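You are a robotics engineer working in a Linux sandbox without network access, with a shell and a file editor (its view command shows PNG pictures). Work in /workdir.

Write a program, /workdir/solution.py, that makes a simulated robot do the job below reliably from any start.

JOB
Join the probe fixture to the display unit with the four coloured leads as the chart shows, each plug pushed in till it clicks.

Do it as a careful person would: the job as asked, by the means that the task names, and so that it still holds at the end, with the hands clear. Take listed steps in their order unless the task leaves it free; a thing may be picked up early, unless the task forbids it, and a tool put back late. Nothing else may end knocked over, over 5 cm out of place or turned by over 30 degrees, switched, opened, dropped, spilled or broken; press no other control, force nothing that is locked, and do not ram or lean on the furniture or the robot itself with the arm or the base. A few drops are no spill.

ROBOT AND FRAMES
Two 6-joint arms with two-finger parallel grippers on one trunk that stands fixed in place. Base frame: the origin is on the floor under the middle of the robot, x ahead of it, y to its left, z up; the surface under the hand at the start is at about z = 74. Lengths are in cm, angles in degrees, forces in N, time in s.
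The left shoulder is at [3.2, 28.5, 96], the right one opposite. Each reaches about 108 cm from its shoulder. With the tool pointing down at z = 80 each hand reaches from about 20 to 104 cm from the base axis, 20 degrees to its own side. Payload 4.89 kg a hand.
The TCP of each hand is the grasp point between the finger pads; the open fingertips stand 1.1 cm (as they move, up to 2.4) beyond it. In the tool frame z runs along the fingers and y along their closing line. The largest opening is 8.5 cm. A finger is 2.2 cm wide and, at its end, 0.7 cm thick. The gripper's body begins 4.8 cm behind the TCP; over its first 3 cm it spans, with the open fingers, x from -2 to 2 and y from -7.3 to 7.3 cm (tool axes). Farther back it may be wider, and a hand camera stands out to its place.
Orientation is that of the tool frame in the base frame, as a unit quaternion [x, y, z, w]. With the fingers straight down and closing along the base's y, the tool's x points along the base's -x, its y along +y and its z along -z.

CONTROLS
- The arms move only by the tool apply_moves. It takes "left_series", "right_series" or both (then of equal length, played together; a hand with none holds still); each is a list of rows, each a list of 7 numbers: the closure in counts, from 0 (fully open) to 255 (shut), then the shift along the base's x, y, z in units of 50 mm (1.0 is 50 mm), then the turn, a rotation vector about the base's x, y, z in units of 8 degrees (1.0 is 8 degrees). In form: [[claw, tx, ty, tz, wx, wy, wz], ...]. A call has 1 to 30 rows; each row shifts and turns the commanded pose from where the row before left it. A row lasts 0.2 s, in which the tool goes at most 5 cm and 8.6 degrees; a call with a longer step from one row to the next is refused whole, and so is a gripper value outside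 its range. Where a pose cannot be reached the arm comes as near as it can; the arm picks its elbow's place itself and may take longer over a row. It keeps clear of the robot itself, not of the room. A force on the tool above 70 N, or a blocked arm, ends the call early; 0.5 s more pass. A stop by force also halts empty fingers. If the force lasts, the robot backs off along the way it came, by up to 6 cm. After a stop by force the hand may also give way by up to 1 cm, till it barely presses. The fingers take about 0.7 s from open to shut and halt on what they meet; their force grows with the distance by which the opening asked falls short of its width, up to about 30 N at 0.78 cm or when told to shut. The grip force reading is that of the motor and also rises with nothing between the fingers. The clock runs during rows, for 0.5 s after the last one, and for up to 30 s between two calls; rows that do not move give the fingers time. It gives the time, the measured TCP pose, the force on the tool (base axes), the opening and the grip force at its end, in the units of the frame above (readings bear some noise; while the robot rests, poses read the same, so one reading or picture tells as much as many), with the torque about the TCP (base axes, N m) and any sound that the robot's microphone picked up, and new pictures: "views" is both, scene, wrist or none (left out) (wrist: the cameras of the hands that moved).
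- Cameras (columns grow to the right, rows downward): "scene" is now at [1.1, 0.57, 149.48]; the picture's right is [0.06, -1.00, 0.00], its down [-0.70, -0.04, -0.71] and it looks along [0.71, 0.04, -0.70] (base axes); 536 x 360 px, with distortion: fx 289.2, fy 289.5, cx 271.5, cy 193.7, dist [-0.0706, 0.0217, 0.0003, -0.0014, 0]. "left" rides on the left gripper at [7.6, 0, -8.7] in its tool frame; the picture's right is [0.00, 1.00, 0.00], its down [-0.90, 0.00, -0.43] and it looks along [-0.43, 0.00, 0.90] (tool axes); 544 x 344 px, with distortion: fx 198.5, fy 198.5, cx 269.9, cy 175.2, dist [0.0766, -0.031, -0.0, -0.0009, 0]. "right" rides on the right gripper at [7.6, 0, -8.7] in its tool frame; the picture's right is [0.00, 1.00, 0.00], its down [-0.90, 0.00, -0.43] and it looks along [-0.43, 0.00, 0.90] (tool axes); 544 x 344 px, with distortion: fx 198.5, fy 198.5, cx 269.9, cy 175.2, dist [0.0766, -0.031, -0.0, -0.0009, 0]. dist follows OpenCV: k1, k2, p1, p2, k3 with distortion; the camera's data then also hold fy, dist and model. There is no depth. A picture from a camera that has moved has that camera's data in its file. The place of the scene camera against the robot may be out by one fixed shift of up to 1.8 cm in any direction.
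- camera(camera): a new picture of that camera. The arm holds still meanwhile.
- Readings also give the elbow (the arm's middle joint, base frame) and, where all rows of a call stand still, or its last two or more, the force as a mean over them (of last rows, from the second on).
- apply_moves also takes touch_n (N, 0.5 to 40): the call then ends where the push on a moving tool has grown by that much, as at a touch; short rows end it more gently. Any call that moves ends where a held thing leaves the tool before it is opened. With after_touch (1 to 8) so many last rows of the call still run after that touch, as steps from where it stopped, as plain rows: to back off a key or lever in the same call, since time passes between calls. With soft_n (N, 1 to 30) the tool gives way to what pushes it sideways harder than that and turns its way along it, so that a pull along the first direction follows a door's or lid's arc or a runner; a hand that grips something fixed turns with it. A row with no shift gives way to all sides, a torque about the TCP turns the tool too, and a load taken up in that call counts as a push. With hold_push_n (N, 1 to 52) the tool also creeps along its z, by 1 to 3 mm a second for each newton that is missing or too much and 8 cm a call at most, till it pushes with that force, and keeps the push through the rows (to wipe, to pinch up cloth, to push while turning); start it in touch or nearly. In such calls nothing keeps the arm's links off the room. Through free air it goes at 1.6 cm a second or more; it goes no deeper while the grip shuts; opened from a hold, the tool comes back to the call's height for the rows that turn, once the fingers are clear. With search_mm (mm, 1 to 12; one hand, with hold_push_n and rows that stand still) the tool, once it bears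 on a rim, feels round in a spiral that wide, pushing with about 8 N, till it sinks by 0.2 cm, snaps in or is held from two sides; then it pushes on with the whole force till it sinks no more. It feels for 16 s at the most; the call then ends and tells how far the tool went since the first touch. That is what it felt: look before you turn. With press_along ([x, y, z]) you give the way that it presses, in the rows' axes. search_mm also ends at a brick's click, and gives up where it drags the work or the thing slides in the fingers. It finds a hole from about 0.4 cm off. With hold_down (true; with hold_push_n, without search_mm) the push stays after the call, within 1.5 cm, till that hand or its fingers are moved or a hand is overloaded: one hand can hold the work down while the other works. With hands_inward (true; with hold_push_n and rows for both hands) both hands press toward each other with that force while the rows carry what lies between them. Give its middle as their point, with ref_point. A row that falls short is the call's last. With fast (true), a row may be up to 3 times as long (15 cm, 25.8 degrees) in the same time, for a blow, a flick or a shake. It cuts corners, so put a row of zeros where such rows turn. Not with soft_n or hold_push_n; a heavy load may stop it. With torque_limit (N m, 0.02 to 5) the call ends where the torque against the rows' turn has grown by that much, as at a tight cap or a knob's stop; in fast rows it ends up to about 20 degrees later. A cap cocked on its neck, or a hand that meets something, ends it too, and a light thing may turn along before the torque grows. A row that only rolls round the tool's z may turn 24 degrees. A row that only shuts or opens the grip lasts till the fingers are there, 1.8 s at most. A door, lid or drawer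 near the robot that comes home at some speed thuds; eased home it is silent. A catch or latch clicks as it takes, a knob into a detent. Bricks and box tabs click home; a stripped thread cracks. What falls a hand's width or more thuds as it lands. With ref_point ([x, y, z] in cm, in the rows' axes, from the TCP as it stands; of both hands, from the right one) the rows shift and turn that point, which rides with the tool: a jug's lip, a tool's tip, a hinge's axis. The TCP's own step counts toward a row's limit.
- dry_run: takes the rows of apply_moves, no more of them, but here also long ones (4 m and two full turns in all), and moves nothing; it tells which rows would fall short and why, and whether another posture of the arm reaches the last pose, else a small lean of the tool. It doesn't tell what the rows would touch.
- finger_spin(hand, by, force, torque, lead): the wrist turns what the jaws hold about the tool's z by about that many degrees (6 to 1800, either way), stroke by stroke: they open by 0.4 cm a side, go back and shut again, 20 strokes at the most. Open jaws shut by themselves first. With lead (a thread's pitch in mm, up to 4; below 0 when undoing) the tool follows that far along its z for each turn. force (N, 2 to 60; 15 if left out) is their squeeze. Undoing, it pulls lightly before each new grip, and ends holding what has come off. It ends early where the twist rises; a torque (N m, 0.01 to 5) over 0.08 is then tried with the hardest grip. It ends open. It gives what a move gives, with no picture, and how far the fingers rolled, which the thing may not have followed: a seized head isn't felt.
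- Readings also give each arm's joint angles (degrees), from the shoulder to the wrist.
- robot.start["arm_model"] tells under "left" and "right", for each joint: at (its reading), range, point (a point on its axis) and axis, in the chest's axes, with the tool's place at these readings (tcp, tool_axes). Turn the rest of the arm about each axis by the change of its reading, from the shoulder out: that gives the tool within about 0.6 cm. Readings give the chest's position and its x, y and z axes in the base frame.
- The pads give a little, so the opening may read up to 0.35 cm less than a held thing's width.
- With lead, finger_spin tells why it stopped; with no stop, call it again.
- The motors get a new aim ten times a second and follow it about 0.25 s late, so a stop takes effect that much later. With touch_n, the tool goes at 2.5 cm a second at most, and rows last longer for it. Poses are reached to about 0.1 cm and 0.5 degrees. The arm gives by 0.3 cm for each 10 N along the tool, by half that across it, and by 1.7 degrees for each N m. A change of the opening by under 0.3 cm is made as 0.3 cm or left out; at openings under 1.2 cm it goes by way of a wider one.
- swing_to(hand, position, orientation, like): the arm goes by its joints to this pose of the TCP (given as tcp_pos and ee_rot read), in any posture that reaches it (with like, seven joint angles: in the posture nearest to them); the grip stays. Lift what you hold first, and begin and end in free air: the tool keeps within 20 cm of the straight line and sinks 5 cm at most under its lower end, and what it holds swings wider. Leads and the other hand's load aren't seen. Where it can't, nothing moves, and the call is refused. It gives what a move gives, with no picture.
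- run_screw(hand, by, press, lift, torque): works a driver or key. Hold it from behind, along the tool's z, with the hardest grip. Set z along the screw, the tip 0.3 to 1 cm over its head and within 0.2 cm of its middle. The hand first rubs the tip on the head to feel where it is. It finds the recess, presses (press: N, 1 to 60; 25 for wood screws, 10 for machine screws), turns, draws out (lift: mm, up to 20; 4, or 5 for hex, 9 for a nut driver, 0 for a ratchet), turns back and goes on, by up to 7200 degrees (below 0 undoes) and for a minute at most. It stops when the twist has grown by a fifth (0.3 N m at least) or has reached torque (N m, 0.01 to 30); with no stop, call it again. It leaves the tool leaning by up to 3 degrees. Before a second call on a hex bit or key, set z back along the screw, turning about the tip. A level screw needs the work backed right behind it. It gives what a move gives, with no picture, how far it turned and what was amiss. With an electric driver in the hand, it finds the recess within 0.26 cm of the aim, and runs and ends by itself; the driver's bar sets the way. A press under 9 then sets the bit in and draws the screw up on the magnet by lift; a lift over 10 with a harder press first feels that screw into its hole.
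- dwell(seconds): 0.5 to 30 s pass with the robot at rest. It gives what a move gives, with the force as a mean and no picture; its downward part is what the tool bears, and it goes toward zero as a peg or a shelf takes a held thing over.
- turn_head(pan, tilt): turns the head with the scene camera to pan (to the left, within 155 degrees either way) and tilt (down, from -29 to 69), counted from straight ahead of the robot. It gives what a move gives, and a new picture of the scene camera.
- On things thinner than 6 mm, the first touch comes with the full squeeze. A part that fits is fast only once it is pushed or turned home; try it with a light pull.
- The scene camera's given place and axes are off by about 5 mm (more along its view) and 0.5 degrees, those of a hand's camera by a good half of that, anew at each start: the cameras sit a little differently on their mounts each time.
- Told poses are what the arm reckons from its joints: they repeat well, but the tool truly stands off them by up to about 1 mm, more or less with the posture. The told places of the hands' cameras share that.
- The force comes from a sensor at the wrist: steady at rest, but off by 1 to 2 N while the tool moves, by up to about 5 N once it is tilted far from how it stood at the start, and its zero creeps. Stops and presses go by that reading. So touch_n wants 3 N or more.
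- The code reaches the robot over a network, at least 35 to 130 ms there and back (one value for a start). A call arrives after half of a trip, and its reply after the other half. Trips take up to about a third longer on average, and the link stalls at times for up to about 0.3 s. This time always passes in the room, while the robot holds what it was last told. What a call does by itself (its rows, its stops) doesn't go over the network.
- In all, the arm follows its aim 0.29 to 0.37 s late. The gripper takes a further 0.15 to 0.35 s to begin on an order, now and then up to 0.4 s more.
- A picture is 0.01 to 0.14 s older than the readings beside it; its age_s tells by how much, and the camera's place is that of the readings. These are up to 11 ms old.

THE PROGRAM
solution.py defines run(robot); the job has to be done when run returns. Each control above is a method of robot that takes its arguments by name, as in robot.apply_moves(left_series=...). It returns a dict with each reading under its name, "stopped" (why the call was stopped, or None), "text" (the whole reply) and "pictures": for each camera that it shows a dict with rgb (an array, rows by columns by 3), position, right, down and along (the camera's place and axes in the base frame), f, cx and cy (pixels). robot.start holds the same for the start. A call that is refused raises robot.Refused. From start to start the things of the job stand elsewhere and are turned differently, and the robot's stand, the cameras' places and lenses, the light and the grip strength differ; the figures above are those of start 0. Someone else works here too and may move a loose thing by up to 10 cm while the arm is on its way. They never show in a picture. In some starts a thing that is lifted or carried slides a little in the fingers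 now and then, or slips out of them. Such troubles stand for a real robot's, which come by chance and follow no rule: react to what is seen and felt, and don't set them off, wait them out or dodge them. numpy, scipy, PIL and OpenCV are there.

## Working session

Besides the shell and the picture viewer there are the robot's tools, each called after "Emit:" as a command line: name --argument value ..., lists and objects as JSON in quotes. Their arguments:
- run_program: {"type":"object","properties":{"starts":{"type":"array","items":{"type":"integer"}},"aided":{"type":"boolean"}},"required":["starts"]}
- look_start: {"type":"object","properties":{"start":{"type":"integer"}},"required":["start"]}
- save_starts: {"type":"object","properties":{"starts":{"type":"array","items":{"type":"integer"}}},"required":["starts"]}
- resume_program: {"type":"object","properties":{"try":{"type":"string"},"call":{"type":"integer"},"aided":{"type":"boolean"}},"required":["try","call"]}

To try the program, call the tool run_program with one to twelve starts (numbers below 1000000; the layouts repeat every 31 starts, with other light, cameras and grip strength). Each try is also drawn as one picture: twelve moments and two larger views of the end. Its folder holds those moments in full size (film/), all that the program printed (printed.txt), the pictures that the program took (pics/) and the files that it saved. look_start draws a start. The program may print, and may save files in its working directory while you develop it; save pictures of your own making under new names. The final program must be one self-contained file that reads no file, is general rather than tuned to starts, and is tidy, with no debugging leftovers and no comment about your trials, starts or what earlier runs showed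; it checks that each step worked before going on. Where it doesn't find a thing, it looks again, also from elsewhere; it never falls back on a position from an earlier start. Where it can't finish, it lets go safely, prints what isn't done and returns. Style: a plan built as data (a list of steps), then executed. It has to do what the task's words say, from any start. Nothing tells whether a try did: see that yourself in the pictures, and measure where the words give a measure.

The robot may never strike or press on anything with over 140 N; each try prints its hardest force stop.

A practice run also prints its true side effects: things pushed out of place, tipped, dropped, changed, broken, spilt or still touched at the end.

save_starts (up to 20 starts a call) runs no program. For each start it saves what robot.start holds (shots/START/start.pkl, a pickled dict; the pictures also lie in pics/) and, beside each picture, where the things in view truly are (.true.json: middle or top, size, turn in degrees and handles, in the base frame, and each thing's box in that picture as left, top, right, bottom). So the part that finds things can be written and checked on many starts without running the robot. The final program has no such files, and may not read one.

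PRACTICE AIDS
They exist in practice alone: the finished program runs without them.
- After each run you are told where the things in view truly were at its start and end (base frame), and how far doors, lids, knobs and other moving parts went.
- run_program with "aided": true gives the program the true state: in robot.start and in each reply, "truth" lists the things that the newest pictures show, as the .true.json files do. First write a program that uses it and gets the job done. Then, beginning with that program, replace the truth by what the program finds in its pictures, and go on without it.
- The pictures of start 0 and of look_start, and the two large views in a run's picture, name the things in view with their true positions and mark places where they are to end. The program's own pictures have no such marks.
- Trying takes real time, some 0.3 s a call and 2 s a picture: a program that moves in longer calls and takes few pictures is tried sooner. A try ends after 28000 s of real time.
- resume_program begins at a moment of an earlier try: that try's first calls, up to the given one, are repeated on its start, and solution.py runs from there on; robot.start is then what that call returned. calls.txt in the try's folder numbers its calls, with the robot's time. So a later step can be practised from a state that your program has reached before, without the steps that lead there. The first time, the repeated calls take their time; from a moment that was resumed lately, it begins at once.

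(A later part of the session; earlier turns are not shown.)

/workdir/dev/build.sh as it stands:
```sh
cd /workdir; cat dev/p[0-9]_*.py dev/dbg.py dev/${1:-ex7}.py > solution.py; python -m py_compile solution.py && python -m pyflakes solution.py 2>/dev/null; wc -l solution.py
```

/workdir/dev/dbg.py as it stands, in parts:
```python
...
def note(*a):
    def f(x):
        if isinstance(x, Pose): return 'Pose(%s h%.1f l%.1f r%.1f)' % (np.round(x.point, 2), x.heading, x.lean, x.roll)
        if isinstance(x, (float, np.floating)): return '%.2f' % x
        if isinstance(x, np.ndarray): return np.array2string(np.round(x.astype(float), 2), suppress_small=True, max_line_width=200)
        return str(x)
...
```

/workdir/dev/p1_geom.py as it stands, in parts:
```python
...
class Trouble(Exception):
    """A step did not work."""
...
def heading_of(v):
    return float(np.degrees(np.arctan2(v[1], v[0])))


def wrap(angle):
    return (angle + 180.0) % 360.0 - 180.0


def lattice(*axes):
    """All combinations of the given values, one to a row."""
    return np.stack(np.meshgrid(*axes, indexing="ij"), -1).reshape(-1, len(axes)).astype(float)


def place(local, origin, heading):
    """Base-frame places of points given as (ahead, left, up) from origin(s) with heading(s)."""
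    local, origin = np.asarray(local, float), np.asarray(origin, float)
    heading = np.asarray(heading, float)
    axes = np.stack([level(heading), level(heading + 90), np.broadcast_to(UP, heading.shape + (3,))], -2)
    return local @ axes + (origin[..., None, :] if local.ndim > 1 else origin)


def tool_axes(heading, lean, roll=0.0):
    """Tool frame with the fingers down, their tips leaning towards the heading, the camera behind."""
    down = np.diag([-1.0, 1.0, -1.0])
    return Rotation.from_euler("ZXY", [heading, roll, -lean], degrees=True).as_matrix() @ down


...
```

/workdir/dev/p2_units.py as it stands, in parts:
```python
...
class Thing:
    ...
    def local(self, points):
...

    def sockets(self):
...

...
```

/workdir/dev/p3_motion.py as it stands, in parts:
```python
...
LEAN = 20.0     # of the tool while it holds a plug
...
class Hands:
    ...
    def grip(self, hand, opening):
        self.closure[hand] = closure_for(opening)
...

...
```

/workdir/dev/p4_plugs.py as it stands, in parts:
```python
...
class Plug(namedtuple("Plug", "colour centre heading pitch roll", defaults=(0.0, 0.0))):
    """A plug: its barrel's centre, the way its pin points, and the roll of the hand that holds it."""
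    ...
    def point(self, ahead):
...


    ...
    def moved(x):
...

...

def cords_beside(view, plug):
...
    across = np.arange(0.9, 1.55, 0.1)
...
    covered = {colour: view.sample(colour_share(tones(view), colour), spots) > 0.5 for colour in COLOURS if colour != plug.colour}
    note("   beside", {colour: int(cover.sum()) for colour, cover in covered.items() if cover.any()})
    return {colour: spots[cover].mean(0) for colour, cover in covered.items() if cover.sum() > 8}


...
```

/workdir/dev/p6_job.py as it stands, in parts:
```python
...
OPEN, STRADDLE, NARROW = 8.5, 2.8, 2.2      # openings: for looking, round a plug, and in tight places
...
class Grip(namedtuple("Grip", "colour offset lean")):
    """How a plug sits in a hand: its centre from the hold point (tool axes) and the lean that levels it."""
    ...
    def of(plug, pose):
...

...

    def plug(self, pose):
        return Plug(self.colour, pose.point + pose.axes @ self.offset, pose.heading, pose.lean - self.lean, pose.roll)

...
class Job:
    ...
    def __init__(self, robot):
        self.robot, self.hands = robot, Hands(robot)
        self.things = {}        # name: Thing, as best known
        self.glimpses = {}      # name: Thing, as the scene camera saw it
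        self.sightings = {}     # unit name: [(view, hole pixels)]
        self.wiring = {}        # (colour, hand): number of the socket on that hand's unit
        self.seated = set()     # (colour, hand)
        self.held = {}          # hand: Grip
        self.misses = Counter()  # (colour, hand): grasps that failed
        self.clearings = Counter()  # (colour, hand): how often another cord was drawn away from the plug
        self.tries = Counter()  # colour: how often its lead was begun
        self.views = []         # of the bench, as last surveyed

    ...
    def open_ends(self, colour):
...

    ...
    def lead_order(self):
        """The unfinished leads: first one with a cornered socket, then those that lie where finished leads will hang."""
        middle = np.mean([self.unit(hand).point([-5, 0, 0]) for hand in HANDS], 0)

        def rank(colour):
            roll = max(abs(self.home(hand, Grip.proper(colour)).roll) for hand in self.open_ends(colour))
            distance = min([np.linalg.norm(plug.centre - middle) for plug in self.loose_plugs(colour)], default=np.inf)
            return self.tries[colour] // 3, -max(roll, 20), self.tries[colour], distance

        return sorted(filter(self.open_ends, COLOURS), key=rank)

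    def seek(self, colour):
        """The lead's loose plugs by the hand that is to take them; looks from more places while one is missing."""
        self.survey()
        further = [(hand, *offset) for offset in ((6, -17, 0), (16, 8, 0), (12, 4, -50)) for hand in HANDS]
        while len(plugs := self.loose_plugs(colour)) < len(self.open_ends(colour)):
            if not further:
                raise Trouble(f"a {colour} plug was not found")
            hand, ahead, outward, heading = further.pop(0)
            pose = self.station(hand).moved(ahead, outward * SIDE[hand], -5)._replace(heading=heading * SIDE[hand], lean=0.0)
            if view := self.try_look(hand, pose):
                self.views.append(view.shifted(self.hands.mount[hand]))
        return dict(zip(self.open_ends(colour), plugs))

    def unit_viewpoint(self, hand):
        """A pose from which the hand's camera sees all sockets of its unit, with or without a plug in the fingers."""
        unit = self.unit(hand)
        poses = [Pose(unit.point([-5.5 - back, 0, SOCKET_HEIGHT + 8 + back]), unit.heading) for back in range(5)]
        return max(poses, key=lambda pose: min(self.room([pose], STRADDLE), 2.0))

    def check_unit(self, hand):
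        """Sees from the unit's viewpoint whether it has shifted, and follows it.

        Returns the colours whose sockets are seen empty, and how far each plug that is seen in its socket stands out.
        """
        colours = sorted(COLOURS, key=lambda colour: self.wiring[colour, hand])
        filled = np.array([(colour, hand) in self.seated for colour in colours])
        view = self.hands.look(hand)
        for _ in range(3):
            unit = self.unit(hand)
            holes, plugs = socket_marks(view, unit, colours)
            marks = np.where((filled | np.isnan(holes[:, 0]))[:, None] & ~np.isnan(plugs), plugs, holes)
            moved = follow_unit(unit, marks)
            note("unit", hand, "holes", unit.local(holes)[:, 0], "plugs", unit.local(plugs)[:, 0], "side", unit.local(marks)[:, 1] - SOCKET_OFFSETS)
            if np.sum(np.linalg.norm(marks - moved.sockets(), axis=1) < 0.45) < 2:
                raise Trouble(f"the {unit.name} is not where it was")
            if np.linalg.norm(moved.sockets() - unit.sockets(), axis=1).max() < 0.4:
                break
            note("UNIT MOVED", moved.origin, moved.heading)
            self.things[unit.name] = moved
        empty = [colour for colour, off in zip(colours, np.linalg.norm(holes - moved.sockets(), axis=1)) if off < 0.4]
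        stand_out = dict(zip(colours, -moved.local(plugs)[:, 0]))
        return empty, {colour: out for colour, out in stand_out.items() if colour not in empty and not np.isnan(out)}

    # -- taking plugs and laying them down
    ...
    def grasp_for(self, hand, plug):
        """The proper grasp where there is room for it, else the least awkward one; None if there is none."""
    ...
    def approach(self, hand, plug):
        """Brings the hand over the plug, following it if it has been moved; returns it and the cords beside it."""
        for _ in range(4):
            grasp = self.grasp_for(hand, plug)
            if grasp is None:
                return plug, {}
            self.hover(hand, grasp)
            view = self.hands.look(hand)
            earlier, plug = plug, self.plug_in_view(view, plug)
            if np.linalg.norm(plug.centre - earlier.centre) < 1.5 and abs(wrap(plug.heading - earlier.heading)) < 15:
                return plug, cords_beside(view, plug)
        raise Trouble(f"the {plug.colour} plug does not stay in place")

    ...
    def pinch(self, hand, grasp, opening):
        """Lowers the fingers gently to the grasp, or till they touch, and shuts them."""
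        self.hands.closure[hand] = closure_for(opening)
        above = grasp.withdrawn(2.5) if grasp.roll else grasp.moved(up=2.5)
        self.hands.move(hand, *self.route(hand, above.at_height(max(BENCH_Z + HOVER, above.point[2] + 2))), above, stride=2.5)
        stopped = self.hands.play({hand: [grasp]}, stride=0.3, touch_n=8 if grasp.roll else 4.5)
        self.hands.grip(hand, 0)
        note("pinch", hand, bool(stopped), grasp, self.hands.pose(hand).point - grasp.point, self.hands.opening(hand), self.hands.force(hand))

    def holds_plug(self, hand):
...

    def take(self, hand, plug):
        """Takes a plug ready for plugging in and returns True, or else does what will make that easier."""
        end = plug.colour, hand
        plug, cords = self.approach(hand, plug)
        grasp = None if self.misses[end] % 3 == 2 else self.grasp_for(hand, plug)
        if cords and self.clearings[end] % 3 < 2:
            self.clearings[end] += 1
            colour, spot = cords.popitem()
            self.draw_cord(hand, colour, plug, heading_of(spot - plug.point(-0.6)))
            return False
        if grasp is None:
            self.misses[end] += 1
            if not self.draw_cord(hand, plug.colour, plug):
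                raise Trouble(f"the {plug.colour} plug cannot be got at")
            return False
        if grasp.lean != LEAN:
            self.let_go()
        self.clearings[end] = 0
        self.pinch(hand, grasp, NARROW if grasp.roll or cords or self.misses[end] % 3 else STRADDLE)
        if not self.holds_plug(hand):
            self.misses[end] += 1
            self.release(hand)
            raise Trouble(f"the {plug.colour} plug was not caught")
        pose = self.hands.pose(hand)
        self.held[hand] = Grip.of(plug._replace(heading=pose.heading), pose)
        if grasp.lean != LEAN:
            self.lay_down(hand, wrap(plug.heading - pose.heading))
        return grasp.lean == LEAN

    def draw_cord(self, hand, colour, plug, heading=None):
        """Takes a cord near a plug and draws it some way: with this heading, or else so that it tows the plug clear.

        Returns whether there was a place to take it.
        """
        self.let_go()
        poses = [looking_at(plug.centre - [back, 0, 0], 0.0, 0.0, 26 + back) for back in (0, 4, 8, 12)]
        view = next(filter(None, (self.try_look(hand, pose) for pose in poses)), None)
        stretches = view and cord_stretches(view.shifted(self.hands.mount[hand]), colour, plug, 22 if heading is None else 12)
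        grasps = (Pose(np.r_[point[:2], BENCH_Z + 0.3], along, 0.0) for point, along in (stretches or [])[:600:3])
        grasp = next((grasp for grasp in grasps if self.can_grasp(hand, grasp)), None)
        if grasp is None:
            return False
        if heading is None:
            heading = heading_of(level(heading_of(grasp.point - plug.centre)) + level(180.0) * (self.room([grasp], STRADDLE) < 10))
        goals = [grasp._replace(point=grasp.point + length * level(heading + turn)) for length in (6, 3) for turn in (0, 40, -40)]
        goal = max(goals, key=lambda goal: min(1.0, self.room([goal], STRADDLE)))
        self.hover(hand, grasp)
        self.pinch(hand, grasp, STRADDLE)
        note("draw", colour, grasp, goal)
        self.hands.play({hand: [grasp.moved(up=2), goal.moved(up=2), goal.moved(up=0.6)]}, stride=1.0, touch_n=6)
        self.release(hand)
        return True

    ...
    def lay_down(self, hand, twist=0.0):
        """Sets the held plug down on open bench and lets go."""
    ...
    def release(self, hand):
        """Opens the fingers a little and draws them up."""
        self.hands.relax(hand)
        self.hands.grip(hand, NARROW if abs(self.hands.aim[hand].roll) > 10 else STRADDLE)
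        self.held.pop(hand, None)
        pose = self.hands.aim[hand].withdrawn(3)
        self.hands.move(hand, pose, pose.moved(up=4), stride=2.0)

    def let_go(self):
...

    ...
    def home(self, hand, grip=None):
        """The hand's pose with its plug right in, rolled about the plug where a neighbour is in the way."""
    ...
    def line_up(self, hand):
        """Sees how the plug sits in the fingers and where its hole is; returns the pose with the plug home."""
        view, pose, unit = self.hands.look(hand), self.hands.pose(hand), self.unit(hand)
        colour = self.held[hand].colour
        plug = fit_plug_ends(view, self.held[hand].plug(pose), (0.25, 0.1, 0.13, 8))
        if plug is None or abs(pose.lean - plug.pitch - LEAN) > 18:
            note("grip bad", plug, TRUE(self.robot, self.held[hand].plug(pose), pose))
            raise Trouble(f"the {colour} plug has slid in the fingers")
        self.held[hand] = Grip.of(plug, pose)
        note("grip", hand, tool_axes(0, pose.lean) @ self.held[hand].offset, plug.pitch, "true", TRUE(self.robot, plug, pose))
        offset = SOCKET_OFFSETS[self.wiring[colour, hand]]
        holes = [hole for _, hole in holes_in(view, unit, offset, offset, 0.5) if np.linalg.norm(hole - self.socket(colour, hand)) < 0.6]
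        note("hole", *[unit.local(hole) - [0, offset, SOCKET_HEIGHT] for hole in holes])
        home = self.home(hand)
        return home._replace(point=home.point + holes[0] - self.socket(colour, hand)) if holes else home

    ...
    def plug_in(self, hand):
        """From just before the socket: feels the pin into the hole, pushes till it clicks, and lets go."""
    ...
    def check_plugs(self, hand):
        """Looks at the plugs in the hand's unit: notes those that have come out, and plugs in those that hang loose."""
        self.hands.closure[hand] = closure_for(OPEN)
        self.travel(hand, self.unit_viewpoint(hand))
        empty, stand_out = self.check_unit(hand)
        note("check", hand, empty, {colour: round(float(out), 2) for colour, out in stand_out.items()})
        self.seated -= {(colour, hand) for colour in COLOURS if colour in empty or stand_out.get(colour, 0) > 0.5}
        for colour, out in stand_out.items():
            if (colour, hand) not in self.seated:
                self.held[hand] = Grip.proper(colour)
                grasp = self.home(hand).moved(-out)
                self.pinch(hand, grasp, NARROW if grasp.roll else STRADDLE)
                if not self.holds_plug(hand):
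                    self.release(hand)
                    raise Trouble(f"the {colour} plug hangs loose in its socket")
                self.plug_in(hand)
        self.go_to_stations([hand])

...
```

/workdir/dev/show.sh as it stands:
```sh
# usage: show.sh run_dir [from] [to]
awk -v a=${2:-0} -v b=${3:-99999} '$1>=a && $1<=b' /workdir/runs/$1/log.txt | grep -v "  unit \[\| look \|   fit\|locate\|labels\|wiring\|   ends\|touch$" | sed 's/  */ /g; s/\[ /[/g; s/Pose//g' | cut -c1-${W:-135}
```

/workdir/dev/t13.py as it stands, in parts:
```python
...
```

View /workdir/v/a.png

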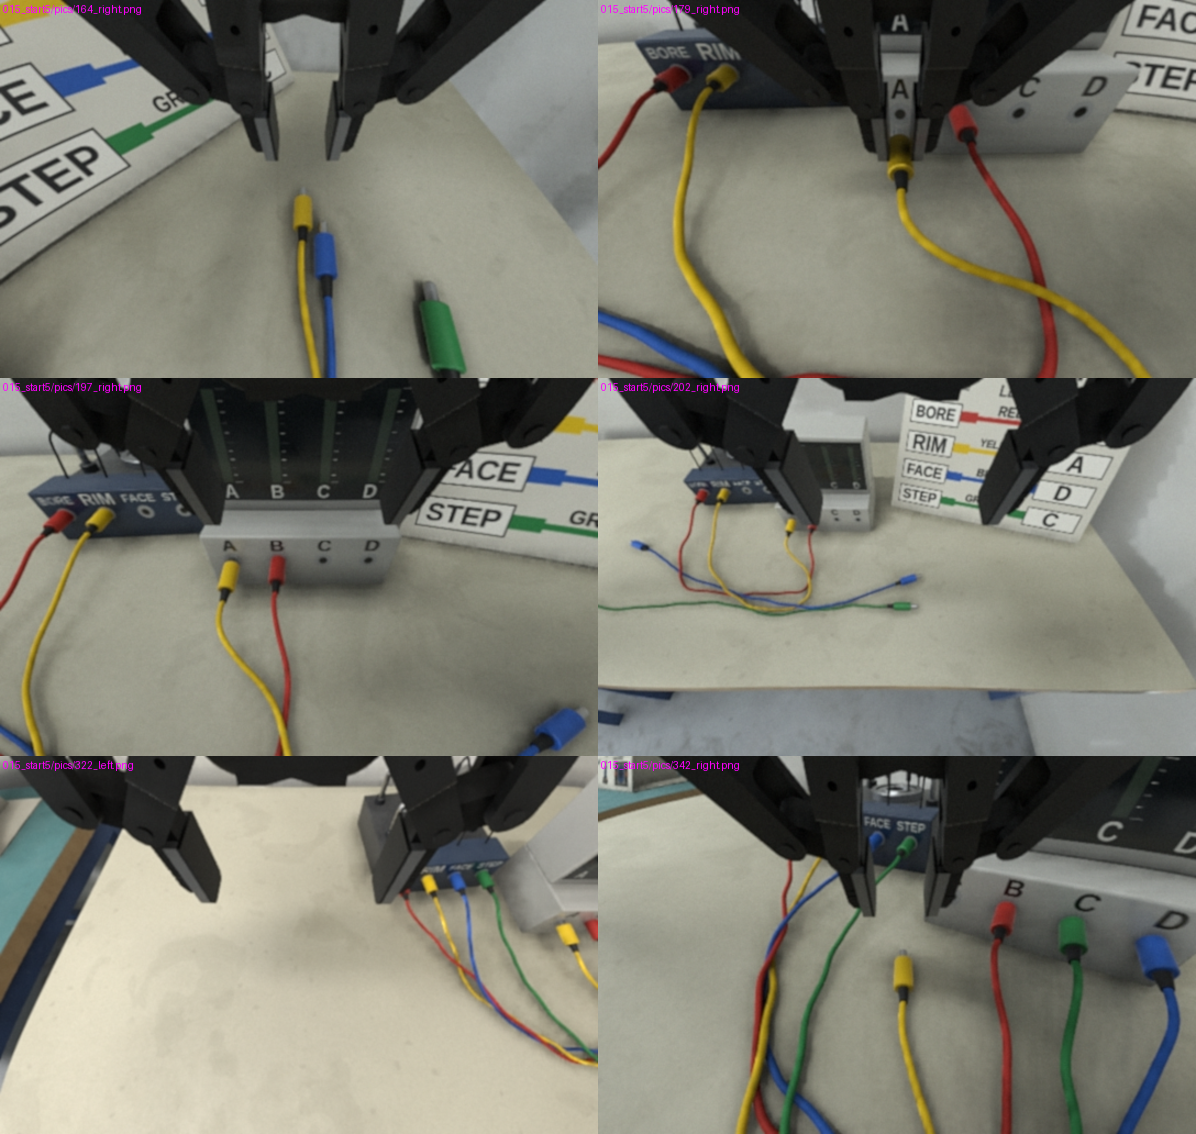

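```bash
cd /workdir/dev && echo "plug and hole both seen:"; grep -h " unit .* holes" ../runs/01[2-9]*/log.txt | python -c "
import sys,re,numpy as np
n=0
for l in sys.stdin:
    m=re.search(r'holes \[(.*?)\] plugs \[(.*?)\]',l); h,p=[np.array(m[k].split(),float) for k in (1,2)]; n+=1
    if ((np.abs(h)<0.4)&~np.isnan(p)).any() or (np.abs(p)>0.3).any(): print(l[:140].strip())
print(n)"
python - <<'EOF'
p=open('p4_plugs.py').read()
p=p.replace('''def cords_beside(view, plug):
    """Other leads that the fingers would catch along with the plug: {colour: place}."""
    across = np.arange(0.9, 1.55, 0.1)
    spots = place(lattice(np.arange(-1.7, 1.1, 0.15), np.r_[-across, across], [-0.3]), plug.centre, plug.heading)''','''def cords_beside(view, plug, margin):
    """Other leads within a margin of where the fingers close on the plug: {colour: place}."""
    along, across = np.arange(-1.7 - margin, 1.1, 0.15), np.arange(0.9, 1.55 + margin, 0.1)
    spots = place(lattice(along, np.r_[-across, across], [-0.3]), plug.centre, plug.heading)''')
open('p4_plugs.py','w').write(p)

p=open('p6_job.py').read()
p=p.replace('''        self.misses = Counter()  # (colour, hand): grasps that failed
        self.clearings = Counter()  # (colour, hand): how often another cord was drawn away from the plug
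        self.tries = Counter()  # colour: how often its lead was begun
''','''        self.left_at = {}       # (colour, hand): Plug, where it was when the fingers last opened
        self.goes = Counter()   # (colour, hand): goes at the plug since it was last held
        self.tries = Counter()  # colour: how often its lead was begun
''')
p=p.replace('''"""The unfinished leads: first one with a cornered socket, then those that lie where finished leads will hang."""''',
 '''"""The unfinished leads: those begun, then those with a cornered socket, then those that lie before the units."""''')
p=p.replace("return self.tries[colour] // 3, -max(roll, 20), self.tries[colour], distance","return self.tries[colour] // 3, not self.tries[colour], -max(roll, 20), distance")
p=p.replace('''            if not further:
                raise Trouble(f"a {colour} plug was not found")
''','''            if not further:
                self.draw_out_hidden(colour, plugs)
                raise Trouble(f"a {colour} plug was not found")
''')
p=p.replace('''    def unit_viewpoint(self, hand):''','''    def draw_out_hidden(self, colour, seen):
        """Tows a plug that is not in sight away from where it was left."""
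        for hand in self.open_ends(colour):
            plug = self.left_at.get((colour, hand))
            if plug and all(np.linalg.norm(plug.centre - each.centre) > 8 for each in seen):
                self.draw_cord(hand, colour, plug)

    def unit_viewpoint(self, hand):''')
p=p.replace('''        empty = [colour for colour, off in zip(colours, np.linalg.norm(holes - moved.sockets(), axis=1)) if off < 0.4]
        stand_out = dict(zip(colours, -moved.local(plugs)[:, 0]))
        return empty, {colour: out for colour, out in stand_out.items() if colour not in empty and not np.isnan(out)}
''','''        stand_out = {colour: -ahead for colour, ahead in zip(colours, moved.local(plugs)[:, 0]) if not np.isnan(ahead)}
        open_holes = np.linalg.norm(holes - moved.sockets(), axis=1) < 0.4
        return [colour for colour, seen in zip(colours, open_holes) if seen and colour not in stand_out], stand_out
''')
p=p.replace("returns it and the cords beside it.","returns it and the view from there.")
p=p.replace("                return plug, {}\n","                return plug, None\n")
p=p.replace("return plug, cords_beside(view, plug)","return plug, view")
p=p.replace('''"""Lowers the fingers gently to the grasp, or till they touch, and shuts them."""''','''"""Lowers the fingers gently to the grasp and shuts them, unless they come down on something."""''')
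p=p.replace('''        self.hands.grip(hand, 0)
        note("pinch"''','''        if self.hands.pose(hand).point[2] < grasp.point[2] + 0.45:
            self.hands.grip(hand, 0)
        note("pinch"''')
a=p.index('    def take(self'); b=p.index('    def draw_cord(self')
p=p[:a]+'''    def take(self, hand, plug):
        """Takes a plug ready for plugging in and returns True, or else does what will make that easier.

        The first two goes clear other cords away, the third tries narrow fingers, the fourth tows the plug elsewhere.
        """
        end = plug.colour, hand
        go = self.goes[end] % 4
        self.goes[end] += 1
        plug, view = self.approach(hand, plug) if go < 3 else (plug, None)
        grasp = view and self.grasp_for(hand, plug)
        if grasp is None:
            self.draw_cord(hand, plug.colour, plug)
            return False
        if go < 2 and (cords := cords_beside(view, plug, 0.8 * go)):
            colour, spot = cords.popitem()
            self.draw_cord(hand, colour, plug, heading_of(spot - plug.point(-0.6)))
            return False
        proper = grasp.lean == LEAN
        if not proper:
            self.let_go()
        self.pinch(hand, grasp, NARROW if grasp.roll or go == 2 else STRADDLE)
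        if not self.holds_plug(hand):
            self.release(hand)
            raise Trouble(f"the {plug.colour} plug was not caught")
        self.goes[end] = 0
        pose = self.hands.pose(hand)
        self.held[hand] = Grip.of(plug._replace(heading=pose.heading), pose)
        if not proper:
            self.lay_down(hand, wrap(plug.heading - pose.heading))
        return proper

'''+p[b:]
p=p.replace('''        """Takes a cord near a plug and draws it some way: with this heading, or else so that it tows the plug clear.

        Returns whether there was a place to take it.
        """''','''        """Takes a cord near a plug, if it can, and draws it with this heading, or else so as to tow the plug clear."""''')
p=p.replace('''        if grasp is None:
            return False
        if heading is None:''','''        if grasp is None:
            note("no stretch", colour)
            return
        if heading is None:''')
p=p.replace('''        self.release(hand)
        return True

    def free_spot''','''        self.release(hand)

    def free_spot''')
p=p.replace('''        self.held.pop(hand, None)
''','''        if grip := self.held.pop(hand, None):
            self.left_at[grip.colour, hand] = grip.plug(self.hands.pose(hand))
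''')
p=p.replace('''        if plug is None or abs(pose.lean - plug.pitch - LEAN) > 18:
''','''        if plug is None or not Grip.of(plug, pose).sound():
''')
p=p.replace('''    def plug(self, pose):
        return Plug(''','''    def sound(self):
        """Whether the pads cover enough of the barrel for a firm push, and leave enough of it to go home."""
        ahead, _, up = tool_axes(0, self.lean) @ self.offset
        return -0.3 < ahead < 1.4 and up > -0.6 and abs(self.lean - LEAN) < 18

    def plug(self, pose):
        return Plug(''')
p=p.replace("stand_out.get(colour, 0) > 0.5}","stand_out.get(colour, 0) > 0.3}")
p=p.replace('''                if not self.holds_plug(hand):
                    self.release(hand)
                    raise Trouble(f"the {colour} plug hangs loose in its socket")
                self.plug_in(hand)
''','''                if self.holds_plug(hand):
                    self.plug_in(hand)
                else:
                    self.release(hand)
''')
open('p6_job.py','w').write(p)
EOF
grep -n "misses\|clearings" p6_job.py; sh build.sh
```

```text
plug and hole both seen:
76.4 #68 unit left holes [0.01 0.01 0.02 0.01] plugs [-0.53   nan   nan   nan] side [-0.   -0.01 -0.02 -0.02]
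845.5 #473 unit right holes [ nan  nan 0.05 0.26] plugs [-0.04  0.01   nan -0.04] side [-0.1   0.02  0.01  0.28]
208.4 #128 unit right holes [0.   0.01  nan 0.01] plugs [  nan  1.19 -0.04   nan] side [0.03 0.02 0.13 0.02]
408.9 #226 unit right holes [0.03  nan 0.2   nan] plugs [  nan -0.01  0.06  0.06] side [-0.05 -0.08  0.03  0.14]
211.7 #144 unit left holes [0.02 0.01 0.01 1.24] plugs [  nan   nan  1.01 -0.07] side [ 0.   -0.01 -0.01  0.18]
326.6 #202 unit right holes [0.04 0.06 0.15  nan] plugs [  nan  1.16  0.03 -0.01] side [-0.04 -0.05  0.05  0.19]
119.0 #103 unit left holes [ 0.01 -0.   -0.   -0.01] plugs [  nan   nan -1.27   nan] side [0.05 0.04 0.04 0.05]
144.4 #115 unit right holes [ 0.01  0.01  0.   -0.  ] plugs [ nan 1.11  nan  nan] side [ 0.01 -0.   -0.01  0.01]
213.3 #151 unit left holes [ 1.12 -0.02 -0.04 -0.04] plugs [-0.11   nan -1.25   nan] side [-0.07  0.02  0.02  0.04]
128.6 #96 unit right holes [0.04 0.04 0.03 0.04] plugs [ nan 1.33  nan  nan] side [ 0.   -0.01 -0.02 -0.02]
163.2 #117 unit left holes [ 0.01  0.01   nan -0.03] plugs [  nan  1.17 -0.16   nan] side [0.03 0.02 0.15 0.03]
418.1 #251 unit right holes [ nan  nan 0.14  nan] plugs [-0.05 -0.03 -0.01  0.01] side [-0.21 -0.08  0.05  0.19]
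265.8 #169 unit right holes [ 0.02   nan -0.04 -0.03] plugs [-0.96 -0.11   nan   nan] side [-0.18 -0.01  0.01  0.01]
325.4 #207 unit right holes [ 0.07   nan -0.03 -0.03] plugs [-0.94 -0.11   nan   nan] side [-0.18 -0.03 -0.02  0.  ]
419.8 #256 unit right holes [0.19  nan 0.15  nan] plugs [-0.89 -0.01   nan  0.09] side [-0.25 -0.11 -0.1   0.17]
129
1495 solution.py
```

```bash
cd /workdir/dev && python - <<'EOF'
p=open('p6_job.py').read()
p=p.replace("zip(colours, moved.local(plugs)[:, 0]) if not np.isnan(ahead)}","zip(colours, moved.local(plugs)[:, 0]) if -1.6 < ahead < 0.35}")
open('p6_job.py','w').write(p)
EOF
sh build.sh
```

```text
1495 solution.py
```

Emit:
run_program --starts '[5,6,7,8,10,15]' --aided true

```text
start 5: the program ran to its end; ended at 420 s after 254 calls; force stops 0; side effects: none; picture: runs/016_start5/film.png
truly, at the start (base frame, cm): red lead middle [71.2, 12.2, 74.3]; red plug middle [67.6, 41.6, 74.7], turned 8.0 degrees; red plug middle [74.8, -17.1, 74.7], turned 3.0 degrees; yellow lead middle [69.1, -5.8, 74.3]; yellow plug middle [64.3, 23.4, 74.7], turned 127.0 degrees; yellow plug middle [74.3, -34.9, 74.7], turned 10.0 degrees; blue lead middle [73.4, 0.6, 74.4]; blue plug middle [76.4, 29.8, 74.7], turned 175.0 degrees; blue plug middle [70.1, -28.5, 74.7], turned -2.0 degrees; green lead middle [63.2, 5.6, 74.3]; green plug middle [63.5, 35.1, 74.7], turned 179.0 degrees; green plug middle [63.0, -24.0, 74.7], turned 0.0 degrees
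truly, at the end (base frame, cm): red lead middle [71.6, 5.1, 75.7]; red plug middle [88.8, 21.5, 78.0], turned 58.0 degrees; red plug middle [80.7, -5.4, 78.0], turned 94.0 degrees; yellow lead middle [71.3, 4.5, 75.6]; yellow plug middle [89.2, 16.9, 78.0], turned -81.0 degrees; yellow plug middle [80.6, -0.8, 78.0], turned -89.0 degrees; blue lead middle [71.5, 1.2, 75.8]; blue plug middle [89.6, 12.3, 78.0], turned 95.0 degrees; blue plug middle [80.8, -14.5, 78.0], turned 93.0 degrees; green lead middle [70.5, -0.4, 76.1]; green plug middle [90.1, 7.7, 78.0], turned 89.0 degrees; green plug middle [80.7, -9.9, 78.0], turned 92.0 degrees; display unit middle [88.7, -7.5, 83.2], turned -89.0 degrees
All four leads are plugged in as the chart shows.

start 6: the program ran to its end; ended at 462 s after 272 calls; force stops 0; side effects: none; picture: runs/016_start6/film.png
truly, at the start (base frame, cm): red lead middle [65.6, -7.1, 74.3]; red plug middle [68.8, 22.2, 74.7], turned -6.0 degrees; red plug middle [62.4, -36.5, 74.7], turned -6.0 degrees; yellow lead middle [50.7, -0.8, 74.3]; yellow plug middle [48.7, 28.7, 74.7], turned 4.0 degrees; yellow plug middle [52.9, -30.2, 74.7], turned 4.0 degrees; blue lead middle [76.0, 16.5, 74.3]; blue plug middle [82.3, 45.3, 74.7], turned 168.0 degrees; blue plug middle [70.4, -12.6, 74.7], turned -12.0 degrees; green lead middle [56.6, 10.9, 74.3]; green plug middle [57.7, 40.4, 74.7], turned 177.0 degrees; green plug middle [55.5, -18.6, 74.7], turned -2.0 degrees
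truly, at the end (base frame, cm): red lead middle [63.9, 2.6, 75.7]; red plug middle [78.5, 19.8, 78.0], turned -59.0 degrees; red plug middle [75.6, -5.3, 78.0], turned -99.0 degrees; yellow lead middle [62.6, 7.9, 75.7]; yellow plug middle [79.4, 15.2, 77.9], turned 13.0 degrees; yellow plug middle [75.5, -0.7, 78.0], turned -160.0 degrees; blue lead middle [63.7, -1.1, 75.7]; blue plug middle [80.3, 10.7, 78.0], turned 99.0 degrees; blue plug middle [75.7, -14.5, 78.0], turned 93.0 degrees; green lead middle [63.3, -0.8, 75.8]; green plug middle [81.1, 6.2, 78.0], turned -78.0 degrees; green plug middle [75.6, -9.9, 78.0], turned 103.0 degrees; display unit middle [83.6, -7.5, 83.2], turned -89.0 degrees
All four leads are plugged in as the chart shows.

start 7: the program ran to its end; ended at 460 s after 272 calls; force stops 0; side effects: none; picture: runs/016_start7/film.png
truly, at the start (base frame, cm): red lead middle [69.2, -12.3, 74.3]; red plug middle [69.8, 17.2, 74.7], turned -1.0 degrees; red plug middle [68.7, -41.9, 74.7], turned -1.0 degrees; yellow lead middle [63.6, 7.1, 74.3]; yellow plug middle [63.4, 36.7, 74.7], turned -180.0 degrees; yellow plug middle [64.2, -22.4, 74.7], turned -1.0 degrees; blue lead middle [78.0, -2.1, 74.3]; blue plug middle [82.9, 27.0, 74.7], turned 171.0 degrees; blue plug middle [73.7, -31.3, 74.7], turned -9.0 degrees; green lead middle [64.7, -2.4, 74.6]; green plug middle [66.3, 27.0, 74.7], turned -172.0 degrees; green plug middle [61.0, -31.8, 74.7], turned -6.0 degrees
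truly, at the end (base frame, cm): red lead middle [70.0, 0.1, 75.6]; red plug middle [81.4, 17.9, 78.0], turned 88.0 degrees; red plug middle [85.6, -10.3, 78.0], turned -130.0 degrees; yellow lead middle [69.7, -0.9, 75.7]; yellow plug middle [81.8, 13.4, 78.0], turned -52.0 degrees; yellow plug middle [85.6, -5.8, 78.0], turned 104.0 degrees; blue lead middle [71.1, -3.6, 75.5]; blue plug middle [82.2, 8.8, 78.0], turned 94.0 degrees; blue plug middle [85.8, -19.5, 78.0], turned 94.0 degrees; green lead middle [69.5, -5.8, 76.0]; green plug middle [82.6, 4.2, 78.0], turned 95.0 degrees; green plug middle [85.7, -14.9, 77.9], turned 91.0 degrees
All four leads are plugged in as the chart shows.

start 8: the program ran to its end; ended at 496 s after 289 calls; force stops 0; side effects: none; picture: runs/016_start8/film.png
truly, at the start (base frame, cm): red lead middle [59.8, -6.0, 74.3]; red plug middle [55.1, 23.1, 74.7], turned 9.0 degrees; red plug middle [64.5, -35.1, 74.7], turned 10.0 degrees; yellow lead middle [48.9, -2.8, 74.3]; yellow plug middle [44.9, 26.5, 74.7], turned 8.0 degrees; yellow plug middle [53.0, -32.0, 74.7], turned 8.0 degrees; blue lead middle [67.4, 8.2, 74.3]; blue plug middle [71.2, 37.3, 74.7], turned 172.0 degrees; blue plug middle [71.1, -20.1, 74.7], turned 26.0 degrees; green lead middle [50.2, 10.1, 74.3]; green plug middle [47.3, 39.5, 74.7], turned -175.0 degrees; green plug middle [53.3, -19.3, 74.7], turned 6.0 degrees
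truly, at the end (base frame, cm): red lead middle [60.1, 10.5, 75.4]; red plug middle [76.4, 24.7, 78.0], turned -79.0 degrees; red plug middle [70.6, -5.3, 78.0], turned -101.0 degrees; yellow lead middle [58.5, 11.0, 75.7]; yellow plug middle [75.5, 20.2, 77.9], turned -98.0 degrees; yellow plug middle [70.6, -0.7, 78.0], turned 107.0 degrees; blue lead middle [59.5, 2.6, 75.4]; blue plug middle [74.6, 15.6, 78.0], turned 77.0 degrees; blue plug middle [70.6, -14.4, 78.0], turned 92.0 degrees; green lead middle [57.5, 1.9, 75.7]; green plug middle [73.7, 11.1, 78.0], turned 50.0 degrees; green plug middle [70.6, -9.9, 78.0], turned -120.0 degrees; display unit middle [78.6, -7.5, 83.2], turned -90.0 degrees
All four leads are plugged in as the chart shows.

start 10: the program ran to its end; ended at 511 s after 300 calls; force stops 0; side effects: none; picture: runs/016_start10/film.png
truly, at the start (base frame, cm): red lead middle [77.9, 6.1, 74.3]; red plug middle [78.8, 35.7, 74.7], turned -1.0 degrees; red plug middle [77.0, -23.4, 74.7], turned -1.0 degrees; yellow lead middle [61.2, 10.0, 74.3]; yellow plug middle [67.8, 38.8, 74.7], turned -12.0 degrees; yellow plug middle [54.9, -18.9, 74.7], turned -12.0 degrees; blue lead middle [70.7, -3.6, 74.3]; blue plug middle [73.6, 25.8, 74.7], turned 175.0 degrees; blue plug middle [68.4, -33.1, 74.7], turned -5.0 degrees; green lead middle [65.6, -13.6, 74.4]; green plug middle [60.3, 15.5, 74.7], turned -170.0 degrees; green plug middle [71.3, -42.6, 74.7], turned 10.0 degrees
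truly, at the end (base frame, cm): red lead middle [66.6, -0.1, 75.5]; red plug middle [77.2, 18.2, 78.0], turned 94.0 degrees; red plug middle [80.6, -10.3, 78.0], turned 91.0 degrees; yellow lead middle [64.2, 3.2, 75.7]; yellow plug middle [77.6, 13.6, 77.9], turned -66.0 degrees; yellow plug middle [80.6, -5.7, 78.0], turned -109.0 degrees; blue lead middle [66.2, -3.4, 75.5]; blue plug middle [78.1, 9.1, 78.0], turned -83.0 degrees; blue plug middle [80.7, -19.5, 78.0], turned -92.0 degrees; green lead middle [64.8, -6.5, 75.5]; green plug middle [78.5, 4.5, 78.0], turned 93.0 degrees; green plug middle [80.6, -14.9, 78.0], turned 92.0 degrees
All four leads are plugged in as the chart shows.

start 15: the program ran to its end; ended at 472 s after 281 calls; force stops 0; side effects: none; picture: runs/016_start15/film.png
truly, at the start (base frame, cm): red lead middle [67.4, -5.3, 74.3]; red plug middle [71.8, 24.0, 74.7], turned -8.0 degrees; red plug middle [62.9, -34.5, 74.7], turned -8.0 degrees; yellow lead middle [56.2, -10.6, 74.6]; yellow plug middle [56.6, 18.8, 74.7], turned -170.0 degrees; yellow plug middle [55.9, -39.9, 74.7], turned 7.0 degrees; blue lead middle [73.4, 9.5, 74.3]; blue plug middle [75.5, 39.0, 74.7], turned 176.0 degrees; blue plug middle [71.9, -20.0, 74.7], turned -3.0 degrees; green lead middle [54.5, 3.3, 74.5]; green plug middle [51.2, 32.6, 74.7], turned -176.0 degrees; green plug middle [58.4, -25.9, 74.7], turned -3.0 degrees
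truly, at the end (base frame, cm): red lead middle [60.6, 1.0, 75.6]; red plug middle [74.4, 15.2, 78.0], turned -84.0 degrees; red plug middle [75.6, -10.3, 78.0], turned -91.0 degrees; yellow lead middle [60.0, 0.9, 76.3]; yellow plug middle [74.8, 10.6, 78.0], turned 96.0 degrees; yellow plug middle [75.6, -5.7, 78.0], turned 90.0 degrees; blue lead middle [61.3, -5.7, 75.6]; blue plug middle [75.2, 6.0, 78.0], turned 94.0 degrees; blue plug middle [75.7, -19.5, 78.0], turned 93.0 degrees; green lead middle [60.9, -9.7, 75.9]; green plug middle [75.6, 1.4, 78.0], turned 94.0 degrees; green plug middle [75.7, -14.9, 78.0], turned 92.0 degrees; display unit middle [83.6, -12.5, 83.2], turned -89.0 degrees
All four leads are plugged in as the chart shows.
```

```bash
cd /workdir; for r in runs/016_*/; do r=$(basename $r); echo == $r; W=150 sh dev/show.sh $r | grep "pinch.*True\|draw\|no stretch\|grip bad\|lay down\|TROUBLE\|LOST\|stopped\|probe.*0\.[24]\|MOVED\|pop\|thud\|crack" | cut -c1-125; done; python dev/t13.py | tail -4; grep -h "push .* 23\|push .* 33" runs/01[56]*/log.txt | python -c "
import sys,re,numpy as np
F=[(l.split()[4],np.linalg.norm(np.array(re.search(r'\[(.*?)\]',l)[1].split(),float))) for l in sys.stdin]
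print(len(F),sum(f[0]=='33' for f in F),np.sort([f[1] for f in F])[-8:].round())"
```

```text
== 016_start10
 54.2 #58 pinch left True ([60.37 14.97 74.75] h100.3 l20.0 r0.0) [0.09 0.04 0.27] 1.40 [-1.8 1.6 2.1]
148.3 #108 lay down right ([73.19 -24.24 74.6 ] h88.8 l10.5 r0.0)
177.3 #124 lay down left ([79.05 36.75 74.63] h-92.5 l9.9 r0.0)
300.4 #189 lay down left ([71.12 26.77 74.61] h-92.4 l10.1 r0.0)
== 016_start15
 51.1 #58 lay down right ([67.96 -22.82 74.68] h-94.7 l0.2 r0.0)
263.7 #172 lay down left ([71.83 25.59 74.68] h-99.3 l9.7 r0.0)
266.7 #173 | stopped in row 4 (left hand): the held thing left the tool; the commanded pose is now the measured one
== 016_start5
== 016_start6
148.6 #109 lay down right ([61.59 -13.32 74.58] h80.0 l10.0 r0.0)
== 016_start7
244.6 #160 lay down left ([79.83 29.87 74.62] h-99.0 l9.8 r0.0)
== 016_start8
149.1 #110 lay down right ([65.35 -20.02 74.67] h-66.8 l-0.2 r0.0)
378.8 #235 | stopped in row 3 (left hand): the held thing left the tool; the commanded pose is now the measured one
378.8 #235 LOST ['left']
014_start9 right 3 [0.01 0.   0.01] -1.1 0 [0.   0.01 0.03]
129 [-0.17  0.05 -0.01] [0.11 0.06 0.05]
[ 0.   -0.01  0.02] [0.   0.04 0.03] 1
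-0.6905426356589147 0.5759741462725985
82 0 [29. 29. 30. 30. 30. 31. 31. 34.]
```

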